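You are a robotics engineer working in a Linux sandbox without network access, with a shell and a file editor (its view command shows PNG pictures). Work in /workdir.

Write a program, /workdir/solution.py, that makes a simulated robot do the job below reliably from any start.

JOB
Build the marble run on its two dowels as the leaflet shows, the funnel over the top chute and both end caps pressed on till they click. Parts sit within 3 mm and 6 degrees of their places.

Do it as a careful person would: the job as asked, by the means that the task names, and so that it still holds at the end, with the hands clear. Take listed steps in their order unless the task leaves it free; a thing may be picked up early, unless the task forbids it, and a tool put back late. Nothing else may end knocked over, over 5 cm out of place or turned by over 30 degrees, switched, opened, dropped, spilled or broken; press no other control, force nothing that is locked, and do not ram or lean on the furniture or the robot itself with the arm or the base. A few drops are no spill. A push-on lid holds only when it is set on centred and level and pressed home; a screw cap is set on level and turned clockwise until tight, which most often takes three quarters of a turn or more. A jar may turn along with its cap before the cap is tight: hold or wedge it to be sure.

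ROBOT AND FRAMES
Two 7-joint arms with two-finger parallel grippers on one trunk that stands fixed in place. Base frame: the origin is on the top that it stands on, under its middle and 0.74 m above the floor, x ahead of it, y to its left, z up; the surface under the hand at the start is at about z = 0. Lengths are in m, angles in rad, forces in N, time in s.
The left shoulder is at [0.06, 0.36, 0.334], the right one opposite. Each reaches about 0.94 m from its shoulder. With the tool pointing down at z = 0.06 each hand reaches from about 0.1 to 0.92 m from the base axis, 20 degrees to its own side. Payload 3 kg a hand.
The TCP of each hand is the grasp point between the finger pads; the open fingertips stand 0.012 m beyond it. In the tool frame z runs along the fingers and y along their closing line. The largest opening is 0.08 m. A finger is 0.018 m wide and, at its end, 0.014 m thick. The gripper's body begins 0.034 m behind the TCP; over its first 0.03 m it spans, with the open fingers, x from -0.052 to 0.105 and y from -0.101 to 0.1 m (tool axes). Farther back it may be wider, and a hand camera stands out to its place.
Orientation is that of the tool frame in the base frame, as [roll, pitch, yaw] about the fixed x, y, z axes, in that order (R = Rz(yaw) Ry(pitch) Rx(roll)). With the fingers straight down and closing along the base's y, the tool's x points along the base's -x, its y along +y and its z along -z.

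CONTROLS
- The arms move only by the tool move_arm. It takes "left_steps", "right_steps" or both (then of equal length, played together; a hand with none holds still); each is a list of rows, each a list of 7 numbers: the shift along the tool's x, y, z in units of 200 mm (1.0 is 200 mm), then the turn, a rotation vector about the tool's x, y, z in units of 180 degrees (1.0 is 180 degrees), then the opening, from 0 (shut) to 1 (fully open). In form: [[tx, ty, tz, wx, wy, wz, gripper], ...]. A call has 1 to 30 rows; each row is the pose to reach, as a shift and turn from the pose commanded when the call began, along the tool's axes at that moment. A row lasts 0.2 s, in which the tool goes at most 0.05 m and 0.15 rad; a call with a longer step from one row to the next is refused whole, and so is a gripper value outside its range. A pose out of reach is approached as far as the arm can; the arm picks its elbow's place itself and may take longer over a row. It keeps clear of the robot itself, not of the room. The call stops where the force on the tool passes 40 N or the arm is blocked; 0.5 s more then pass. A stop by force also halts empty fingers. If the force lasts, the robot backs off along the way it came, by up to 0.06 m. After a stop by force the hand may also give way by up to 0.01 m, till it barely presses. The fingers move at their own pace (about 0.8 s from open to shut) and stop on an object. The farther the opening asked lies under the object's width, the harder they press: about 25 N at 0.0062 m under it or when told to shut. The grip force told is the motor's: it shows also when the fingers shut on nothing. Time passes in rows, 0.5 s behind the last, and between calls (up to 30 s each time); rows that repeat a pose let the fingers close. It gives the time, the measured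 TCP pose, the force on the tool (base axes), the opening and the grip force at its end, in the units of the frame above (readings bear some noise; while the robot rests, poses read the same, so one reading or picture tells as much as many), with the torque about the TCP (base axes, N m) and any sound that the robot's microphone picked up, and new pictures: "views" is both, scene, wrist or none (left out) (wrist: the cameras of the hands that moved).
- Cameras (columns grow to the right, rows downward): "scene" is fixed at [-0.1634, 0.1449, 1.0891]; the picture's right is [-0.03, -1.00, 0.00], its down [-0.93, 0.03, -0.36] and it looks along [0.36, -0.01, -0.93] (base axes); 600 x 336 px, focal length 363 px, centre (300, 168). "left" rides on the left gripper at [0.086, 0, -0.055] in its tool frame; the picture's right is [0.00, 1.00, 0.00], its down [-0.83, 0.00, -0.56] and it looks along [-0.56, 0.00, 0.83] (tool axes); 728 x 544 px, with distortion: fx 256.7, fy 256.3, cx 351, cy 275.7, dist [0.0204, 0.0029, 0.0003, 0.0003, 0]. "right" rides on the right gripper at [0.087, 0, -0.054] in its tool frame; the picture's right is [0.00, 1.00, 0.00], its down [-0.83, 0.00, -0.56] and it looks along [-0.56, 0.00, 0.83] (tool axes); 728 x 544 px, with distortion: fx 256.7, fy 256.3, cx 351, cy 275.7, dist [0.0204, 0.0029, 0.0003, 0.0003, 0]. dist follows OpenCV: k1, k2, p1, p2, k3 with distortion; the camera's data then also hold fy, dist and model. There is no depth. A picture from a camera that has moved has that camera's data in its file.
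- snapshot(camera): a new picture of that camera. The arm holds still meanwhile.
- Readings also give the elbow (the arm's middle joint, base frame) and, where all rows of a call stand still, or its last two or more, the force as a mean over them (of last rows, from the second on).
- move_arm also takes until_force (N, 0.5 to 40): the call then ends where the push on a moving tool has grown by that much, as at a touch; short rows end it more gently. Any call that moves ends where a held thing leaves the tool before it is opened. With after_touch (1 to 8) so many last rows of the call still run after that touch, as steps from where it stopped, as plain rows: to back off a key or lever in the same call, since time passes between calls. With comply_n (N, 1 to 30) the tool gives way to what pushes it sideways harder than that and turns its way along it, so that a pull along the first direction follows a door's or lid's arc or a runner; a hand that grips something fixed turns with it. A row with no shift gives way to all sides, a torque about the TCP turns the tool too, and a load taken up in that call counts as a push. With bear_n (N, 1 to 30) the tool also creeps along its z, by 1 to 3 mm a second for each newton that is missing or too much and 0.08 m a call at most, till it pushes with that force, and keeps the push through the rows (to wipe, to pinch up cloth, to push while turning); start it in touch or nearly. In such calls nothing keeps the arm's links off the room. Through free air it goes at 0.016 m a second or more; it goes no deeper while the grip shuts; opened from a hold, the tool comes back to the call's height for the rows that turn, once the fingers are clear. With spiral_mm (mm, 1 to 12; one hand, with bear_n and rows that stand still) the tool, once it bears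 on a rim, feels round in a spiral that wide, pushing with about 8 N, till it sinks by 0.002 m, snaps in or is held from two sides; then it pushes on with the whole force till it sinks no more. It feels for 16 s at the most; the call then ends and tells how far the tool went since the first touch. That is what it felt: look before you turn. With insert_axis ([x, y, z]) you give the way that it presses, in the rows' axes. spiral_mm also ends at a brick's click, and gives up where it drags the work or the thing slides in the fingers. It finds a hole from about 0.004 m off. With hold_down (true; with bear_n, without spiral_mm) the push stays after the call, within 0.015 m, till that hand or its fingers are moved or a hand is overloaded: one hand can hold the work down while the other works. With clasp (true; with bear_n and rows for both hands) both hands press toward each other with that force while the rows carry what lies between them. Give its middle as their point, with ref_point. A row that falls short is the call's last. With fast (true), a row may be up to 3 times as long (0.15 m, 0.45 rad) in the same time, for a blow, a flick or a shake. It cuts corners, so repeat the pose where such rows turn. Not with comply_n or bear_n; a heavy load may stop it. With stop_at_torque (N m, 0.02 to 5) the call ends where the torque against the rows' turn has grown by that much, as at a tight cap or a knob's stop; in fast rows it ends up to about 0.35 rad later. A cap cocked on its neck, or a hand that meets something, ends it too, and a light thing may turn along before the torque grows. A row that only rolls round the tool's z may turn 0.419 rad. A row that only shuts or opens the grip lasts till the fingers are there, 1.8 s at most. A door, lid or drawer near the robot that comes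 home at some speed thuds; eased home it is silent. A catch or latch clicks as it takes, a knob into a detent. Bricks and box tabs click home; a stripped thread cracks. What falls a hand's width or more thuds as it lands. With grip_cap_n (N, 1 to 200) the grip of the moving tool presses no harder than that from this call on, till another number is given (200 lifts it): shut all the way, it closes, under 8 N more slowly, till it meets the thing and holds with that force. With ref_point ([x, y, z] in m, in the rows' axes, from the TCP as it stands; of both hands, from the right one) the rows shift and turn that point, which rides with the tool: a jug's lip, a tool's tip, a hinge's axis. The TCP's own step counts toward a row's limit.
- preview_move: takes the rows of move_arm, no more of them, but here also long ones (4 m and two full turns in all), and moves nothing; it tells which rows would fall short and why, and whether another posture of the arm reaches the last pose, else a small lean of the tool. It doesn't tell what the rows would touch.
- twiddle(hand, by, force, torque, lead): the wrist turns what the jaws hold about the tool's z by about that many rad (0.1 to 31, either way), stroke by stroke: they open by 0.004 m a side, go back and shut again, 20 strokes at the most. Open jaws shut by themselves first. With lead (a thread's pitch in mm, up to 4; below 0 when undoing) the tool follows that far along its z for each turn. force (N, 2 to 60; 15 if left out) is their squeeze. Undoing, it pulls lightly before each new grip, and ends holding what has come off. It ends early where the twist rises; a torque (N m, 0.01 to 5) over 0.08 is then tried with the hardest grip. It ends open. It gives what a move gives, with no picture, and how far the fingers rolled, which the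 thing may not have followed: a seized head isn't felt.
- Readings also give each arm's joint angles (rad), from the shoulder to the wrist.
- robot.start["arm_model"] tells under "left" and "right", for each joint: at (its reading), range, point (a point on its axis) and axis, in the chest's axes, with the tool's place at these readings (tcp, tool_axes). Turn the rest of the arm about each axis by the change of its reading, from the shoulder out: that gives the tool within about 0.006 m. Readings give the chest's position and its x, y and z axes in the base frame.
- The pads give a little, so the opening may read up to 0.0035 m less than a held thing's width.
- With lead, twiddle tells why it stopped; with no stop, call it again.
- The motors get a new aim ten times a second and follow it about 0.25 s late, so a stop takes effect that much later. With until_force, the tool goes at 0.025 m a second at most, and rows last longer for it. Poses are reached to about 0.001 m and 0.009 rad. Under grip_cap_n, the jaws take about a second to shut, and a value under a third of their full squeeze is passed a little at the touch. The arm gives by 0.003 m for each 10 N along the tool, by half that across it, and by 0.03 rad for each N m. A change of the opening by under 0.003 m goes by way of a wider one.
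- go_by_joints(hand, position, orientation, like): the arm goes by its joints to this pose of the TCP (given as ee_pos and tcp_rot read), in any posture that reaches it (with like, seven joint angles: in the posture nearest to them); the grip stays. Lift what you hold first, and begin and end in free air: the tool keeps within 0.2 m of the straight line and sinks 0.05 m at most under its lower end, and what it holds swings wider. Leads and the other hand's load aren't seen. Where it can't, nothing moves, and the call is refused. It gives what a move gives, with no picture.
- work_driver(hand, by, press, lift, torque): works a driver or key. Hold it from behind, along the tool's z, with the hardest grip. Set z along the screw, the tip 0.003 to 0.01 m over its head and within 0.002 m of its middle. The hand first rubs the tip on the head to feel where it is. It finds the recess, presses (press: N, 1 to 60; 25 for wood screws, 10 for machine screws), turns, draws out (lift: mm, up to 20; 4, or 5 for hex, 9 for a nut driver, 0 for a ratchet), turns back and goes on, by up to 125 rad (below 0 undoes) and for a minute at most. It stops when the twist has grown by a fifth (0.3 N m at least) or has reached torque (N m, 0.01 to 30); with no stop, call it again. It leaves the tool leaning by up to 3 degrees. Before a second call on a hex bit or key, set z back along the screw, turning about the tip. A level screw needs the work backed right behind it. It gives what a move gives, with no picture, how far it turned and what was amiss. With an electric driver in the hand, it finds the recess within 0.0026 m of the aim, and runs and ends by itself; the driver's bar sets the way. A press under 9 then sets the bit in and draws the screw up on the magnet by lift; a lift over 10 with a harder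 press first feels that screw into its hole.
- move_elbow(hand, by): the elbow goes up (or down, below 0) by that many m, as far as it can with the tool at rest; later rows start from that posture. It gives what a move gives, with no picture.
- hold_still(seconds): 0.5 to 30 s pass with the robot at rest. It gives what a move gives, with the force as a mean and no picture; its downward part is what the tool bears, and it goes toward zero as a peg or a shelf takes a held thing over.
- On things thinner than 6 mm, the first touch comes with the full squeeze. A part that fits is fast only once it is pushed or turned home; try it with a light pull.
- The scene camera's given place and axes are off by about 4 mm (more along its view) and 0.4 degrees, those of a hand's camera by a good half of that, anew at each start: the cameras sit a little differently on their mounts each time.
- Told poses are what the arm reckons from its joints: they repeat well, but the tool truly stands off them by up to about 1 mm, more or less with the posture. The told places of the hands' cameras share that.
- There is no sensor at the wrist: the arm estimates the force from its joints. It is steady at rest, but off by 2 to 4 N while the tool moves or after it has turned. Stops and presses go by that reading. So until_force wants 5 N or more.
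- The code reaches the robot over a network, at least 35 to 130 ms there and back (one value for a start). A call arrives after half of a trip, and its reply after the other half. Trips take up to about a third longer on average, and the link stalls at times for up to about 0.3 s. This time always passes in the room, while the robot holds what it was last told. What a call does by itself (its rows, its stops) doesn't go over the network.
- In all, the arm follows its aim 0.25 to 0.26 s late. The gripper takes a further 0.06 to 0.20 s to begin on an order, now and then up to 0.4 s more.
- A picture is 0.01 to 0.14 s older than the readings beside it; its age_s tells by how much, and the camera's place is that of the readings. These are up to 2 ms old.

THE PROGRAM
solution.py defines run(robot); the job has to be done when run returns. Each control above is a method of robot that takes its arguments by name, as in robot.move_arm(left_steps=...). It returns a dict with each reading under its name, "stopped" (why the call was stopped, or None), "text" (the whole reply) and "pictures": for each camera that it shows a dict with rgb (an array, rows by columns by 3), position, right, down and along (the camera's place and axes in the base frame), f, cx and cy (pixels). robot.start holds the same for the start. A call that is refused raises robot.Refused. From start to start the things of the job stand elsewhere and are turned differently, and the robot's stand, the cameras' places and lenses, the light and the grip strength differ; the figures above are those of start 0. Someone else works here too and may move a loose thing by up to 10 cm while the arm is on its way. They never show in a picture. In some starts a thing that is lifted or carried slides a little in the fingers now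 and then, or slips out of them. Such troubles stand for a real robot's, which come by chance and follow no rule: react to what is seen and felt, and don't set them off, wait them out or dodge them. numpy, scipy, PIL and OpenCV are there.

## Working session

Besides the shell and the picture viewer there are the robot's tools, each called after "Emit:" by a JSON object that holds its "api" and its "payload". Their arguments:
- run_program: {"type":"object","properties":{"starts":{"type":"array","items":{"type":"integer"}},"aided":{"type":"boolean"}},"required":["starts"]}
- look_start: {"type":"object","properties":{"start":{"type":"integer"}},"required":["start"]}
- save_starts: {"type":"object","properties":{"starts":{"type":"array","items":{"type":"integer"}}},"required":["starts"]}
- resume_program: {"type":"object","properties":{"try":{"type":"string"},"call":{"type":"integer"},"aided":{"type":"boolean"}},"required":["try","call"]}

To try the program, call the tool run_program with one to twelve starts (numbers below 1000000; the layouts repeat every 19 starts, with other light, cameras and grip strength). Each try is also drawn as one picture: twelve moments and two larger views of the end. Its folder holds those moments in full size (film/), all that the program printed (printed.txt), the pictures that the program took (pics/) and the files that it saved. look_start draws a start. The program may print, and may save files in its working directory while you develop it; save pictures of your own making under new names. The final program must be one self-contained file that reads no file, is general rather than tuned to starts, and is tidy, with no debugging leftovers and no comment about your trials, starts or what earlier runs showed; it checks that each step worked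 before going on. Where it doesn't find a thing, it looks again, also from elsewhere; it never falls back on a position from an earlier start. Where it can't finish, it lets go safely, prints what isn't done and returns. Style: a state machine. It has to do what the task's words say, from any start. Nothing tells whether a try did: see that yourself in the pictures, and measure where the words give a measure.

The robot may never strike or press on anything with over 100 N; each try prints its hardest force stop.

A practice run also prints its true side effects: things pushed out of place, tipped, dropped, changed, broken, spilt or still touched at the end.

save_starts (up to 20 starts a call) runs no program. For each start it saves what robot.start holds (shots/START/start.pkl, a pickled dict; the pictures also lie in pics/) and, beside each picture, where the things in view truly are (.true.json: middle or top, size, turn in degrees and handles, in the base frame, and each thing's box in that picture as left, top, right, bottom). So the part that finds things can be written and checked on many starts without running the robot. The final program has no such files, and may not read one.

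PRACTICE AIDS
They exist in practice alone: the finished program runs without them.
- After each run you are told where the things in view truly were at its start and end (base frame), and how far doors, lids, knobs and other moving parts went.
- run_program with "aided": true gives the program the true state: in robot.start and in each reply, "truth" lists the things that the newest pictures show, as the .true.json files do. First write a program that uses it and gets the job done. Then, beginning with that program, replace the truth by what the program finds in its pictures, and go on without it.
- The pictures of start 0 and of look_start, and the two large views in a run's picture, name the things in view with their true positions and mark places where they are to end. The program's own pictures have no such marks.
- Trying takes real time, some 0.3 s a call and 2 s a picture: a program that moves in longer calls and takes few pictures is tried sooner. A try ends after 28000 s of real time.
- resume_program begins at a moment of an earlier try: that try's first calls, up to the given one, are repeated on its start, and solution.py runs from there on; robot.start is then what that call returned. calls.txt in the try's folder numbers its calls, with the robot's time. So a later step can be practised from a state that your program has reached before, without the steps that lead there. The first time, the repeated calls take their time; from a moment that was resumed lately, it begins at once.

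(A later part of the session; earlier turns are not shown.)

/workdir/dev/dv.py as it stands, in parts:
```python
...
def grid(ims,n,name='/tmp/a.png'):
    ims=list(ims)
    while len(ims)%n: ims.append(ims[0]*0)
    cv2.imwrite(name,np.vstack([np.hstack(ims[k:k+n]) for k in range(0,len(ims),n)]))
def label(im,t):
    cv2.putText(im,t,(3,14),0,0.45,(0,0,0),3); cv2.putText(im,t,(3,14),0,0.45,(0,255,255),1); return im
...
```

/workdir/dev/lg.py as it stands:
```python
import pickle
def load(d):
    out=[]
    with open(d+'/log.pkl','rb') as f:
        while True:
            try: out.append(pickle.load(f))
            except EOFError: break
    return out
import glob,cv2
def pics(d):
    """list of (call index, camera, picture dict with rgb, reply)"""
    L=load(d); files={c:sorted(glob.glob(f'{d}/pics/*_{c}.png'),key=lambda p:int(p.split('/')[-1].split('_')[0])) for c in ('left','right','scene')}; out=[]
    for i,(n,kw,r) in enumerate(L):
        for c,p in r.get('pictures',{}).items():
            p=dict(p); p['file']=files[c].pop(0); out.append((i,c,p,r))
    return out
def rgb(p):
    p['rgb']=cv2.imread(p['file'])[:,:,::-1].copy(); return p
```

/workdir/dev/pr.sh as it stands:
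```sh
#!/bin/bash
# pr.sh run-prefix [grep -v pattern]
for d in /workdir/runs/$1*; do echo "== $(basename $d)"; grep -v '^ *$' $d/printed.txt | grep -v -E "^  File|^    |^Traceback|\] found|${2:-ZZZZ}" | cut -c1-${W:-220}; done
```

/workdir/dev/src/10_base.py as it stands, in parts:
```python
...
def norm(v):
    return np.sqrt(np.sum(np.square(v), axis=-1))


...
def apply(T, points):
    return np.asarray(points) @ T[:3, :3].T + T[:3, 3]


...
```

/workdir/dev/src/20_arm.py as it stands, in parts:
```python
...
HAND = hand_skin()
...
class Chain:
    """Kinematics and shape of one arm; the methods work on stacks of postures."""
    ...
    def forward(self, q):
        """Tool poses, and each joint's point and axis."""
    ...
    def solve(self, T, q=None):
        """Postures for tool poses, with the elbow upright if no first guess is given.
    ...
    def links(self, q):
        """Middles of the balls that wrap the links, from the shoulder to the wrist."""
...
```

```bash
cd /workdir/dev; ./pr.sh 014
```

```text
== 014_start19
[24] STEP 0 DETOUR left cup cost 7.9 pick [ 96 -14  19] yaw 170 pitch -37 grasp [-2  0 18] yaw 0 pitch -37 to [177 -36  18] yaw 150 pitch -37
[30] close cup [ 94.1 -13.7   9.9] [ -0.2   0.3 170. ] sc 0.22 <err [ 0.1 -0.7  0.9] y116 t0> [-0.1 -0.  -0.1]
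<run_path>.Trouble: the cup is not where it was
real 120 cpu 18
== 014_start23
[24] STEP 0  left cup cost 6.5 pick [264  18  18] yaw 360 pitch -21 grasp [-2  0 18] yaw 0 pitch -21 to [364 -35  34] yaw 315 pitch -21
[31] close cup [264.7  19.2   8.8] [ 0.2 -0.  -0. ] sc 0.62 <err [-0.3  0.2 -0.2] y-37 t0> [-1.4  0.9  0.1]
[33] at pick [-0.2  0.  -0.3] 38.00
[34] grip 29.00 [-0.4, 0.4, 0.3]
[37] in hand cup [365.6 -36.4  50.3] [  0.2   0.2 -44.9] sc 0.71 <err [-0.4  0.6  0.3] y-82 t0> [0.2 0.7 1.1] [ 0.3  0.4 -0. ] 29.00
[37] base base [364.8  45.7 124.1] [ -0.   -0.1 -90. ] sc 0.73 <err [-0.2  0.7  1.1] y-90 t0> [-0.7  0.3  0.4]
[40] entry False [-0.5 -0.2 -0. ] [-0.8, -1.1, 0.6]
[41] down False [-0.5 -0.2 -0. ] [-0.9, 0.2, 2.0]
[43] verify cup [365.6 -36.3  23.6] [  0.2   0.4 -90. ] sc 0.74 <err [-0.4  0.7  0.6] y-81 t0> [ 0.9  0.2 -1.6]
[43] STEP 1  left medium spacer cost 0.8 pick [ 197 -242   34] yaw 70 pitch -0 grasp [ 0  0 34] yaw 0 pitch -0 to [365 156 259] yaw 120 pitch 0
[46] close medium spacer [ 194.8 -241.7   24.4] [ 0.1 -0.2 70. ] sc 0.82 <err [-1.2  0.3  0.4] y-110 t0> [-1.8  0.1  0.3]
[48] at pick [-0.4  0.1  0.4] 27.80
[49] grip 19.50 [-0.4, 0.1, 1.6]
[51] in hand medium spacer [362.9 156.1 293.6] [ -0.5   0.1 120. ] sc 0.75 <err [-1.1  0.1  0.6] y-60 t0> [1.  0.7 0.4] [-0.3  0.2 -0. ] 19.50
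[51] base base [364.4  45.  124.3] [ -0.   -0.  -89.6] sc 0.60 <err [-1.6  0.   1.3] y-90 t0> [-1.1 -0.5  0.3]
[54] entry False [-0.4 -0.5  0.2] [-0.7, 0.4, -0.9]
[55] down False [-0.4 -0.  -0.1] [-0.8, -1.2, 1.2]
  [56] move_arm heard: thud
[57] verify medium spacer [363.8 154.7  42.9] [  0.1  -0.1 -89.6] sc 0.72 <err [-1.2 -0.3  0.9] y-60 t0> [ 0.1 -0.4 -0.3]
[57] STEP 2  left short spacer cost 2.1 pick [471 -27  17] yaw 160 pitch 14 grasp [ 0  0 15] yaw 0 pitch 14 to [365 -65 187] yaw 150 pitch 14
[60] close short spacer [468.8 -26.8  12.9] [ -0.1   0.  160. ] sc 0.84 <err [-1.2  0.2  0.9] y-138 t0> [-1.8 -0.1 -0.3]
[62] at pick [-0.4 -0.2  0.1] 28.50
[63] grip 18.50 [-0.7, 0.1, -0.2]
[65] in hand short spacer [364.4 -65.4 227.5] [  0.   -0.6 150.5] sc 0.80 <err [-1.6  0.6  0.5] y-146 t1> [ 0.6  0.2 -0.3] [-0.2 -0.4  0. ] 18.50
[65] base base [364.3  44.9 124.1] [ -0.1  -0.1 -89.6] sc 0.65 <err [-1.7 -0.1  1.1] y-90 t0> [-0.3 -0.3 -0.3]
[68] entry False [-0.2 -0.2  0.2] [-0.2, -0.9, 2.4]
[69] down False [-0.  -0.2  0.3] [-0.2, -0.9, -2.4]
  [70] move_arm heard: thud
[71] verify short spacer [365.  -66.   31.3] [  0.4  -0.  -89.6] sc 0.53 <err [-1.   0.   1.3] y-145 t0> [ 0.1 -0.8  0.1]
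[71] STEP 3  right chute cost 6.1 pick [184 189  17] yaw 85 pitch -17 grasp [105   0   2] yaw 0 pitch -10 to [364  50  69] yaw 270 pitch -10
[79] close chute [184.8 195.2  13.8] [-0.8 -6.8 85.4] sc 0.56 <err [-0.2  1.2  0.8] y85 t7> [ 0.3  0.8 -0.1]
[81] at pick [-0.3  0.2  0.2] 34.00
[82] grip 26.70 [0.6, 0.3, 0.4]
[86] in hand chute [330.4  45.  266.8] [  0.4  -0.5 -89.8] sc 0.62 <err [0.4 0.  0.8] y-90 t1> [-0.2  1.1 -0.5] [ 0.6 -0.4 -0.1] 26.70
[86] base base [366.5  45.1 124.1] [ -0.   -0.  -89.9] sc 0.36 <err [0.5 0.1 1.1] y-90 t0> [2.7 0.3 0.2]
[89] entry False [0.3 0.  0.1] [0.7, -1.9, -0.5]
[92] entry False [ 0.  -0.1 -0.2] [1.6, -2.2, -0.3]
[93] down False [-0.1  0.5 -0.5] [-2.2, 2.0, -1.8]
[95] verify chute [366.4  45.4  64.2] [ -0.1   0.5 -89.8] sc 0.57 <err [ 0.4 -0.6  0.2] y-90 t0> [-0.1  0.3  0.1]
[95] STEP 4  left short spacer cost 3.8 pick [ 308 -220   19] yaw 280 pitch 0 grasp [ 0  0 15] yaw 0 pitch -0 to [366 155 240] yaw 330 pitch 0
[103] close short spacer [ 306.9 -219.3   16. ] [ -0.1   0.1 -80. ] sc 0.83 <err [-0.1  0.7  0. ] y-79 t0> [-0.8  0.8  0.1]
[105] at pick [ 0.1 -0.1 -0.3] 28.30
[106] grip 19.50 [-2.0, 0.2, 1.2]
[108] in hand short spacer [367.2 155.7 281.7] [ -0.8  -0.5 -30. ] sc 0.78 <err [0.2 0.7 0.7] y-28 t0> [0.4 0.8 0.6] [-0.6 -0.5 -0. ] 19.50
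[108] base base [365.9  45.6 124. ] [ -0.   -0.  -89.8] sc 0.72 <err [-0.1  0.6  1. ] y-90 t0> [-0.7  0.4 -0.1]
[111] entry False [ 0.2 -0.  -0.3] [-0.4, 1.4, -0.4]
[112] down False [ 0.2 -0.  -0.2] [-0.8, -0.7, 1.4]
  [113] move_arm heard: thud
[114] verify short spacer [365.9 155.4  92.7] [ -0.4  -0.1 -89.8] sc 0.58 <err [-0.1  0.4  0.7] y-28 t0> [ 0.4 -0.1 -0.3]
[114] STEP 5  left long spacer cost 0.2 pick [ 288 -137   61] yaw 80 pitch 0 grasp [ 0  0 58] yaw 0 pitch 0 to [366 -64 229] yaw 90 pitch 0
[117] close long spacer [ 285.5 -137.3   39.8] [ 0.  -0.1 80. ] sc 0.80 <err [-1.5 -0.3 -0.2] y-176 t0> [-2.1 -0.3  0.3]
[119] at pick [ 0.3  0.1 -0.2] 28.50
[120] grip 18.70 [-0.7, 1.3, -0.5]
[122] in hand long spacer [364.9 -63.9 252.1] [-0.5  0.  90.4] sc 0.81 <err [-1.1  0.1  0.1] y-165 t0> [0.7 0.6 0.8] [-0.5  0.1  0. ] 18.70
[122] base base [364.6  45.6 124.1] [  0.   -0.  -89.8] sc 0.73 <err [-1.4  0.6  1.1] y-90 t0> [-1.2  0.   0.1]
[125] entry False [-0.1 -0.3  0.2] [-0.7, -1.1, 1.5]
[126] down False [ 0.2 -0.3 -0.2] [0.0, 2.4, 0.2]
  [127] move_arm heard: thud
[128] verify long spacer [365.2 -64.8  92.1] [  0.1  -0.2 -89.8] sc 0.60 <err [-0.8  0.2  0.1] y-164 t0> [ 0.1 -0.5 -1.1]
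[128] STEP 6  right chute cost 5.9 pick [370 345  39] yaw 12 pitch -20 grasp [100   0   3] yaw 180 pitch -20 to [365  36 132] yaw 270 pitch -20
[136] close chute [361.1 343.5  34.5] [  -0.2   -0.3 -168.2] sc 0.61 <err [0.1 0.5 0.5] y-168 t0> [1.2 0.9 0.3]
[138] at pick [0.  0.2 0.2] 33.80
[139] grip 26.70 [0.3, -1.7, -0.9]
[142] in hand chute [330.5  45.8 290.9] [-0.1  0.5 90.3] sc 0.63 <err [ 0.5 -0.2  0.9] y90 t0> [ 0.6 -1.3  1.2] [-0.2  0.5  0.1] 26.70
[142] base base [366.5  47.  124.1] [  0.   -0.  -89.8] sc 0.31 <err [0.5 2.  1.1] y-90 t0> [1.9 1.4 0. ]
[145] entry False [-0.4 -0.5 -0.1] [-0.1, 1.0, -1.6]
[148] entry False [ 0.1 -0.1 -0.4] [0.0, -0.8, -1.1]
[149] down False [-0.1  0.1 -0.4] [0.3, -0.1, 2.4]
[151] verify chute [366.1  47.  126.5] [-0.1 -0.1 90.2] sc 0.54 <err [ 1.1 -0.   0.5] y90 t0> [-0.3  0.  -0.8]
[151] STEP 7  right long spacer cost 0.5 pick [488 -84  59] yaw 200 pitch 0 grasp [ 0  0 58] yaw 0 pitch -0 to [366 157 283] yaw 225 pitch 0
[153] close long spacer [488.2 -83.4  36.3] [  -0.1    0.3 -160. ] sc 0.85 <err [ 0.2 -0.4  0.3] y-155 t0> [-0.3 -0.1 -0.4]
[155] at pick [0.3 0.  0.3] 27.80
[156] grip 19.50 [-0.4, 1.6, 0.3]
[158] in hand long spacer [366.6 157.1 305.4] [  -0.4    0.1 -134.7] sc 0.76 <err [0.6 0.1 0.4] y-130 t0> [-0.2 -0.   0.3] [-0.5  0.   0. ] 19.50
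[158] base base [366.   46.4 124. ] [  0.   -0.  -89.8] sc 0.66 <err [0.  0.4 1. ] y-90 t0> [-0.5 -0.5 -0.1]
[161] entry False [ 0.2 -0.1  0.1] [-0.6, -1.1, -1.0]
[162] down False [ 0.2  0.1 -0.2] [0.0, -0.1, -2.1]
  [163] move_arm heard: thud
[164] verify long spacer [366.5 156.8 152.8] [  0.5   0.6 -89.8] sc 0.70 <err [ 1.5  0.8 -1.2] y-130 t0> [ 1.2  0.8 -2.2]
[164] STEP 8  right short spacer cost 4.3 pick [ 143 -223   17] yaw 270 pitch -37 grasp [ 0  0 17] yaw 0 pitch -37 to [366 -64 188] yaw 255 pitch -37
[166] close short spacer [ 143.6 -222.7   11.5] [ -0.2  -0.1 -90. ] sc 0.70 <err [ 0.6  0.3 -0.5] y177 t0> [ 0.1  0.8 -0. ]
[168] at pick [ 0.4 -0.1 -0.2] 28.50
[169] grip 19.20 [-0.4, 0.4, -2.2]
  [171] move_arm right hand out of reach, approached as far as the arm can: row 3 (row 3: the arm would meet the robot's body; short by 0.009 m and 0.0 rad)
<run_path>.Trouble: the right hand fell short of its pose
real 563 cpu 40
== 014_start4
[24] STEP 0  left cup cost 5.8 pick [263  19  19] yaw 360 pitch -21 grasp [-2  0 18] yaw 0 pitch -21 to [364 -35  34] yaw 308 pitch -21
[31] close cup [265.1  18.   10. ] [0.  0.1 0. ] sc 0.70 <err [-0.9 -0.   1. ] y-37 t0> [ 0.  -0.7 -0.1]
[33] at pick [-0.3 -0.1  0.1] 38.10
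[34] grip 28.80 [-0.4, -1.0, -0.6]
[37] in hand cup [364.5 -36.9  49.8] [  0.5   0.1 -52.3] sc 0.74 <err [0.5 0.1 0.8] y-90 t0> [ 0.1 -0.3 -0.9] [ 0.5  0.  -0. ] 28.80
[37] base base [365.2  45.  124.1] [ -0.  -0. -90.] sc 0.75 <err [0.2 0.  1.1] y-90 t0> [ 0.5 -0.4 -0.3]
[40] entry False [-0.  -0.1  0.4] [0.5, -0.7, 1.1]
[41] down False [ 0.1 -0.1 -1.1] [0.0, -0.3, -0.1]
[43] verify cup [365.2 -37.1  23.4] [ -0.    0.5 -90. ] sc 0.77 <err [ 0.2 -0.1  0.4] y-90 t0> [-0.   0.  -1.8]
[43] STEP 1  left medium spacer cost 0.8 pick [ 196 -242   34] yaw 10 pitch -0 grasp [ 0  0 34] yaw 0 pitch 0 to [365 155 259] yaw 60 pitch 0
[45] close medium spacer [ 195.5 -242.4   24.5] [ 0.2  0.  10. ] sc 0.74 <err [-0.5 -0.4  0.5] y-110 t0> [-0.  -0.9  0.3]
[47] at pick [-0.2  0.1  0.1] 27.80
[48] grip 18.90 [-1.1, 1.2, 0.0]
[50] in hand medium spacer [364.9 156.  294.4] [-0.1 -0.6 60. ] sc 0.82 <err [-0.1  0.   1.4] y-59 t0> [0.7 0.3 0.6] [ 0.2 -0.5 -0. ] 18.90
[50] base base [365.2  45.2 124.4] [  0.   0. -90.] sc 0.55 <err [0.2 0.2 1.4] y-90 t0> [0.2 0.3 0.4]
[53] entry False [0.1 0.1 0.2] [1.6, -1.8, 1.6]
[54] down False [-0.2  0.1 -0.2] [0.0, 1.0, -0.8]
  [55] move_arm heard: thud
[56] verify medium spacer [365.2 155.5  43.7] [ -0.1  -0.1 -90. ] sc 0.78 <err [0.2 0.5 1.7] y-57 t0> [-0.1  0.2  0.2]
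[56] STEP 2  left short spacer cost 2.1 pick [470 -26  16] yaw 160 pitch 14 grasp [ 0  0 16] yaw 0 pitch 14 to [365 -65 187] yaw 150 pitch 14
[58] close short spacer [470.7 -27.2  12.6] [ -0.2   0.2 160. ] sc 0.82 <err [ 0.7 -0.2  0.6] y-138 t0> [ 1.1 -1.1  0.1]
[60] at pick [ 0.6 -0.1  0.1] 27.80
[61] grip 18.60 [-0.6, -0.2, 1.1]
[63] in hand short spacer [364.6 -64.8 228.3] [  0.2  -0.9 150.1] sc 0.82 <err [-0.4  0.2  1.3] y-147 t1> [0.8 0.3 0.5] [ 0.1 -0.7 -0. ] 18.60
[63] base base [365.   44.7 124.7] [ -0.1  -0.  -89.9] sc 0.67 <err [ 0.  -0.3  1.7] y-90 t0> [-0.5 -0.6  0.1]
[66] entry False [-0.  -0.1  0. ] [-1.4, -0.5, -1.5]
[67] down False [-0.   0.3  0. ] [0.5, 0.1, 1.9]
  [68] move_arm heard: thud
[69] verify short spacer [365.2 -65.3  31.9] [  0.2  -0.  -89.9] sc 0.58 <err [ 0.2 -0.3  1.9] y-145 t0> [0.2 0.1 0.1]
[69] STEP 3  right chute cost 5.7 pick [183 174  17] yaw 85 pitch -7 grasp [90  0  4] yaw 0 pitch 0 to [365  65  72] yaw 270 pitch -0
[77] close chute [183.9 194.8  13. ] [-0.3 -6.9 85.5] sc 0.58 <err [-1.1  0.8 -0. ] y85 t7> [-0.8  0.7 -0.4]
[79] at pick [ 0.4  0.1 -0.2] 33.90
[80] grip 26.90 [-0.6, 0.8, 1.2]
[84] in hand chute [330.4  44.9 268.4] [  0.3  -0.1 -90. ] sc 0.64 <err [ 0.4 -0.1  0.4] y-90 t1> [-0.3  0.3  1. ] [ 0.3  0.1 -0.2] 26.60
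[84] base base [364.6  45.6 124.5] [ -0.1  -0.  -89.9] sc 0.34 <err [-0.4  0.6  1.5] y-90 t0> [-0.4  0.9 -0.2]
[87] entry False [ 0.1 -0.1  0.4] [-0.7, -2.3, 1.2]
[90] entry False [ 0.3 -0.2 -0. ] [0.8, -0.5, -4.4]
[91] down False [ 0.2  0.4 -1. ] [0.1, -0.1, 3.2]
[93] verify chute [364.6  45.9  63.6] [ -0.2   0.6 -90. ] sc 0.56 <err [ 0.6 -0.1 -0.4] y-90 t0> [ 0.2  0.3 -0.6]
[93] STEP 4  left short spacer cost 3.4 pick [ 306 -220   19] yaw 290 pitch 0 grasp [ 0  0 15] yaw 0 pitch 0 to [365 156 240] yaw 330 pitch 0
[101] close short spacer [ 307.2 -219.5   16.2] [  0.   0. -70.] sc 0.83 <err [0.2 0.5 0.2] y-79 t0> [ 0.7 -0.   0.2]
[103] at pick [0.3 0.2 0.6] 28.50
[104] grip 19.20 [-0.1, 1.3, -0.2]
[106] in hand short spacer [364.7 155.9 282.3] [ -0.1  -0.4 -30. ] sc 0.80 <err [-0.3 -0.1  0.3] y-39 t0> [-0.1 -0.5  0.6] [-0.2 -0.4 -0. ] 19.20
[106] base base [365.2  45.5 124.3] [  0.1   0.  -90.1] sc 0.71 <err [ 0.2 -0.5  1.3] y-90 t0> [ 1.1  0.  -0.1]
[109] entry False [-0.1  0.1  0.3] [0.6, -1.1, 1.6]
[110] down False [-0.   0.1  0. ] [-0.6, -1.0, -0.6]
  [111] move_arm heard: thud
[112] verify short spacer [365.8 155.6  93.1] [ -0.1   0.  -90.1] sc 0.58 <err [ 0.8 -0.4  1.1] y-40 t0> [ 0.4  0.1 -0.3]
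[112] STEP 5  left long spacer cost 0.2 pick [ 287 -137   62] yaw 350 pitch 0 grasp [ 0  0 58] yaw 0 pitch 0 to [365 -65 229] yaw 360 pitch -0
[114] close long spacer [ 286.3 -137.3   40. ] [ -0.  -0. -10.] sc 0.84 <err [-0.7 -0.3 -0. ] y-176 t0> [-0.3 -0.6  0.3]
[116] at pick [ 0.2  0.  -0.1] 28.20
[117] grip 18.90 [1.7, 0.6, 0.1]
[119] in hand long spacer [365.  -64.6 252.6] [-0.1 -0.5 -0.3] sc 0.86 <err [-1.   0.4  0.6] y-166 t0> [ 0.4 -0.2  1.1] [ 0.  -0.2  0. ] 18.90
[119] base base [364.7  45.3 124.2] [  0.1  -0.  -90.1] sc 0.67 <err [-0.3 -0.7  1.2] y-90 t0> [-0.5 -0.3 -0.2]
[122] entry False [0.1 0.2 0.2] [0.5, 1.0, 0.1]
[123] down False [ 0.1  0.2 -0.4] [-0.1, 1.8, 0.5]
  [124] move_arm heard: thud
[125] verify long spacer [365.2 -64.5  92.1] [  0.1  -0.  -90.1] sc 0.63 <err [ 0.2 -0.5  0.1] y-164 t0> [ 0.6  0.2 -1. ]
[125] STEP 6  right chute cost 6.0 pick [371 345  40] yaw 12 pitch -20 grasp [100   0   3] yaw 180 pitch -20 to [365  35 132] yaw 270 pitch -20
[134] close chute [360.  343.4  34.3] [  -0.5    0.1 -168.4] sc 0.57 <err [-1.   0.4  0.3] y-168 t0> [-0.8  0.8 -0.5]
[136] at pick [-0.   0.8 -0.1] 33.60
[137] grip 26.60 [-0.1, -0.1, 0.6]
[140] in hand chute [330.8  45.2 291.3] [ 0.2  0.1 90.4] sc 0.71 <err [0.8 0.2 0.3] y90 t0> [-0.1 -1.6  0.2] [0.2 0.  0.3] 26.60
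[140] base base [364.2  48.5 124.1] [  0.1  -0.  -90.1] sc 0.28 <err [-0.8  2.5  1.1] y-90 t0> [-0.5  3.2 -0. ]
  [143] move_arm stopped in row 8 (right hand): the force on the tool changed by as much as was asked; the commanded pose now lies on the row's line, as far along as the tool got
[143] entry True [-0.  -0.4  0. ] [0.7, -4.0, -2.2]
<run_path>.Trouble: missed
real 500 cpu 37
```

```bash
cd /workdir/dev; cat >> dv.py <<'E'
def pic_at(d,call):
    for i,c,p,r in lg.pics(f'{_here}/../runs/{d}'):
        if i==call and c!='scene': return label(cv2.imread(p['file']),f'{d} {call}')
E
python - <<'E'
from dv import *
grid([pic_at('014_start19',30),pic_at('014_start4',140),pic_at('014_start4',84),pic_at('014_start23',151)],2)
L=lg.load('../runs/014_start23')
for i in range(165,172): print(i,L[i][0],len(L[i][1].get('right_steps',[])),L[i][2]['time_s'],L[i][2]['right_ee_pos'],L[i][2]['right_joint angles'],L[i][2]['stopped'])
print(L[171][2]['text'][-700:])
E
```

```text
165 move_arm 24 521.6 [0.1439, -0.2238, 0.3397] [1.038, -0.885, 0.202, 2.77, -0.108, 1.84, -0.45] None
166 move_arm 11 525.0 [0.1438, -0.2239, 0.1001] [2.086, -0.351, -1.028, 3.03, -0.614, 1.056, 0.126] None
167 move_arm 7 527.0 [0.1439, -0.223, 0.0449] [2.286, 0.154, -1.0, 3.025, -0.098, 0.658, -0.223] None
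168 move_arm 10 529.6 [0.1439, -0.2227, 0.0167] [2.129, 0.337, -0.723, 2.988, 0.187, 0.55, -0.401] None
169 move_arm 3 531.0 [0.1439, -0.2227, 0.0167] [2.129, 0.337, -0.723, 2.988, 0.187, 0.55, -0.401] None
170 move_arm 4 532.5 [0.1434, -0.2223, 0.0463] [2.321, 0.145, -1.035, 3.025, -0.105, 0.667, -0.216] None
171 move_arm 30 533.8 [0.1434, -0.2233, 0.1472] [1.998, -0.634, -0.935, 3.016, -0.644, 1.347, 0.182] None
7, -0.086, 2.311, -0.021, 1.068, 0.014]
left_elbow: [0.051, 0.3591, 0.6606]
right_ee_pos: [0.1434, -0.2233, 0.1472]
right_tcp_rot: [3.138, -0.649, -1.569]
right_force: [-0.8, -0.1, -3.6]
right_moment: [-0.44, 0.04, -0.27]
right_gripper_width: 0.0192
right_gripper_force: 43.3
right_joint angles: [1.998, -0.634, -0.935, 3.016, -0.644, 1.347, 0.182]
right_elbow: [0.1819, -0.4669, 0.618]
right hand out of reach, approached as far as the arm can: row 3 (row 3: the arm would meet the robot's body; short by 0.009 m and 0.0 rad)
right joints allow a turn about the tool's z of: [1.92, -1.222]
chest position: [0.0, -0.0001, 0.3339]
chest axes: [[1.0, -0.0001, 0.0], [0.0001, 1.0, 0.0], [0.0, 0.0, 1.0]]
```

View /tmp/a.png

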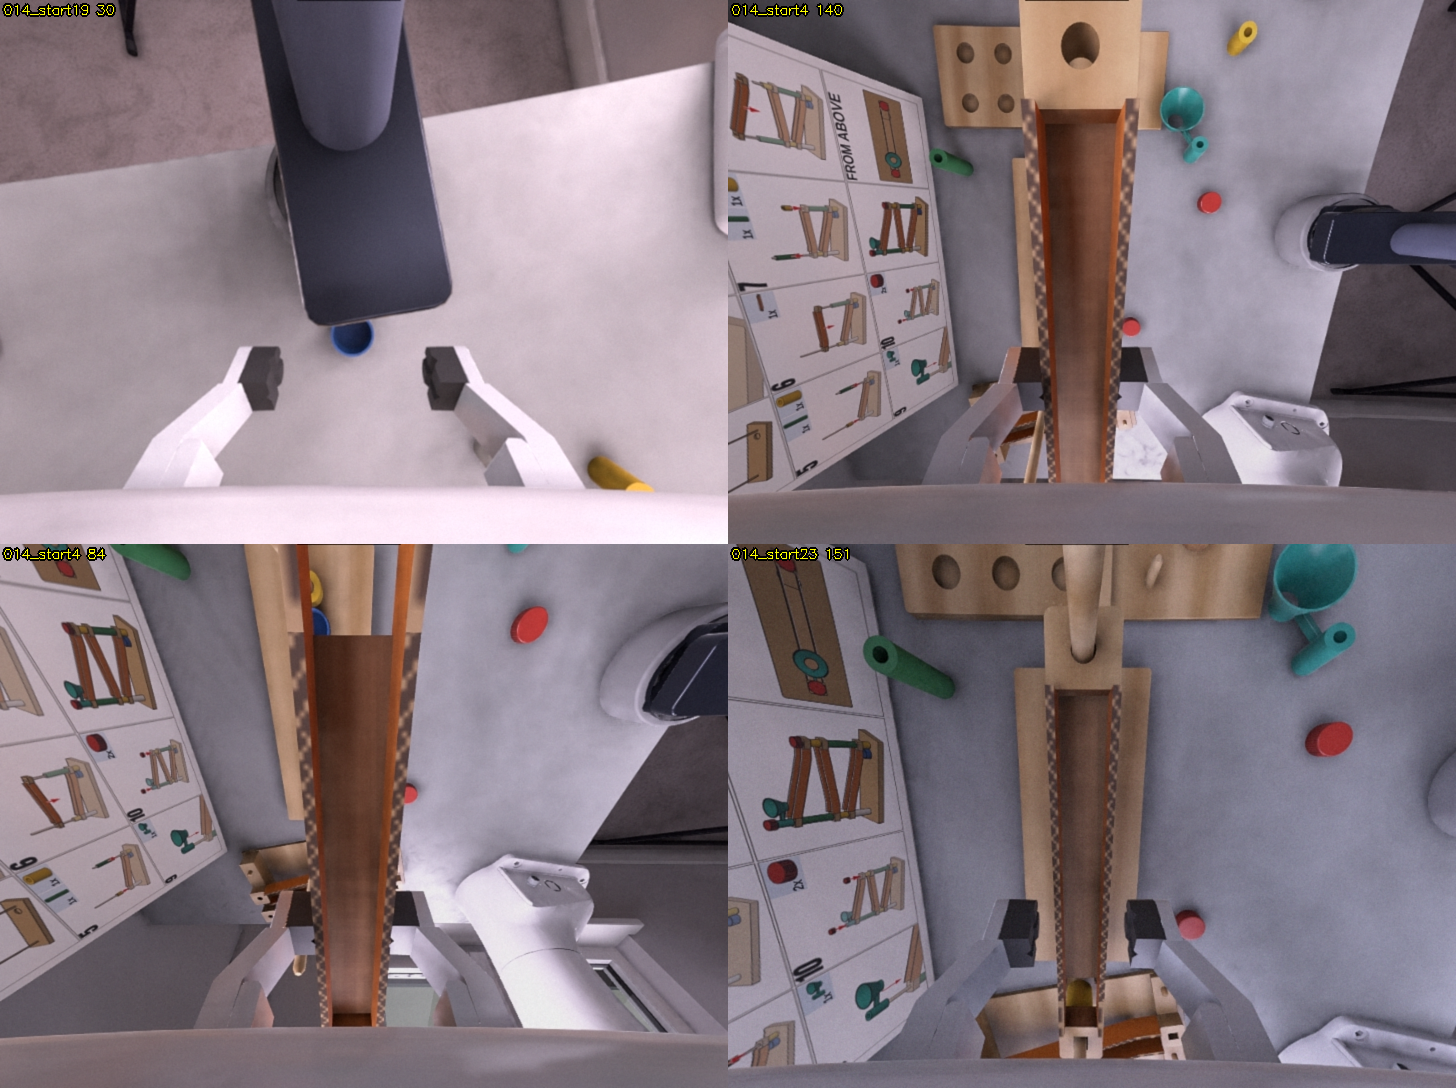

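```bash
cd /workdir/dev; grep -rh -i -A1 "preview" ../runs/00*/printed.txt | head -8 | cut -c1-400; python - <<'E'
from dv import *
L=lg.load('../runs/014_start23'); c=Chain(L[0][2],'right'); print(c.low,c.high)
for i in range(165,172):
    q=np.array([L[i][2]['right_joint angles']]); l=c.links(q)[0]; T=c.forward(q)[0][0]
    d=norm(l[-5:,None]-l[None,:8]); h=apply(T,HAND); dh=norm(h[:,None]-l[None,:8]); 
    col=lambda p: np.hypot(norm((p-c.shoulder)[:,:2]),np.maximum(p[:,2]-.334,0)).min()
    print(i,'link-link',d.min().round(3),'hand-link',dh.min().round(3),'link-col',col(l[-5:]).round(3),'hand-col',col(h).round(3),'link-mast',norm(l[:,:2]).min().round(3),'hand-mast',norm(h[:,:2]).min().round(3),c.solve(T[None]))
E
```

```text
[-2.86 -1.73 -2.86  0.1  -2.86 -0.58 -3.65] [2.86 1.73 2.86 3.04 2.86 3.12 2.08]
165 link-link 0.254 hand-link 0.121 link-col 0.258 hand-col 0.148 link-mast 0.142 hand-mast 0.11 (array([[ 1.24, -0.87,  0.03,  2.77, -0.17,  1.86, -0.32]]), array([ True]))
166 link-link 0.134 hand-link 0.124 link-col 0.172 hand-col 0.113 link-mast 0.194 hand-mast 0.108 (array([[ 2.29, -0.53, -1.3 ,  3.01, -0.8 ,  1.18,  0.27]]), array([ True]))
167 link-link 0.161 hand-link 0.173 link-col 0.202 hand-col 0.113 link-mast 0.162 hand-mast 0.109 (array([[ 1.22,  0.09, -0.05,  3.01, -0.37,  0.7 , -0.04]]), array([False]))
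168 link-link 0.189 hand-link 0.202 link-col 0.204 hand-col 0.114 link-mast 0.127 hand-mast 0.109 (array([[ 1.39,  0.23, -0.2 ,  2.98, -0.35,  0.57, -0.04]]), array([ True]))
169 link-link 0.189 hand-link 0.202 link-col 0.204 hand-col 0.114 link-mast 0.127 hand-mast 0.109 (array([[ 1.39,  0.23, -0.2 ,  2.98, -0.35,  0.57, -0.04]]), array([ True]))
170 link-link 0.16 hand-link 0.171 link-col 0.202 hand-col 0.114 link-mast 0.162 hand-mast 0.108 (array([[ 1.12,  0.08,  0.05,  3.01, -0.37,  0.71, -0.03]]), array([False]))
171 link-link 0.142 hand-link 0.088 link-col 0.175 hand-col 0.113 link-mast 0.198 hand-mast 0.108 (array([[ 2.08, -0.7 , -1.04,  3.01, -0.71,  1.4 ,  0.24]]), array([ True]))
```

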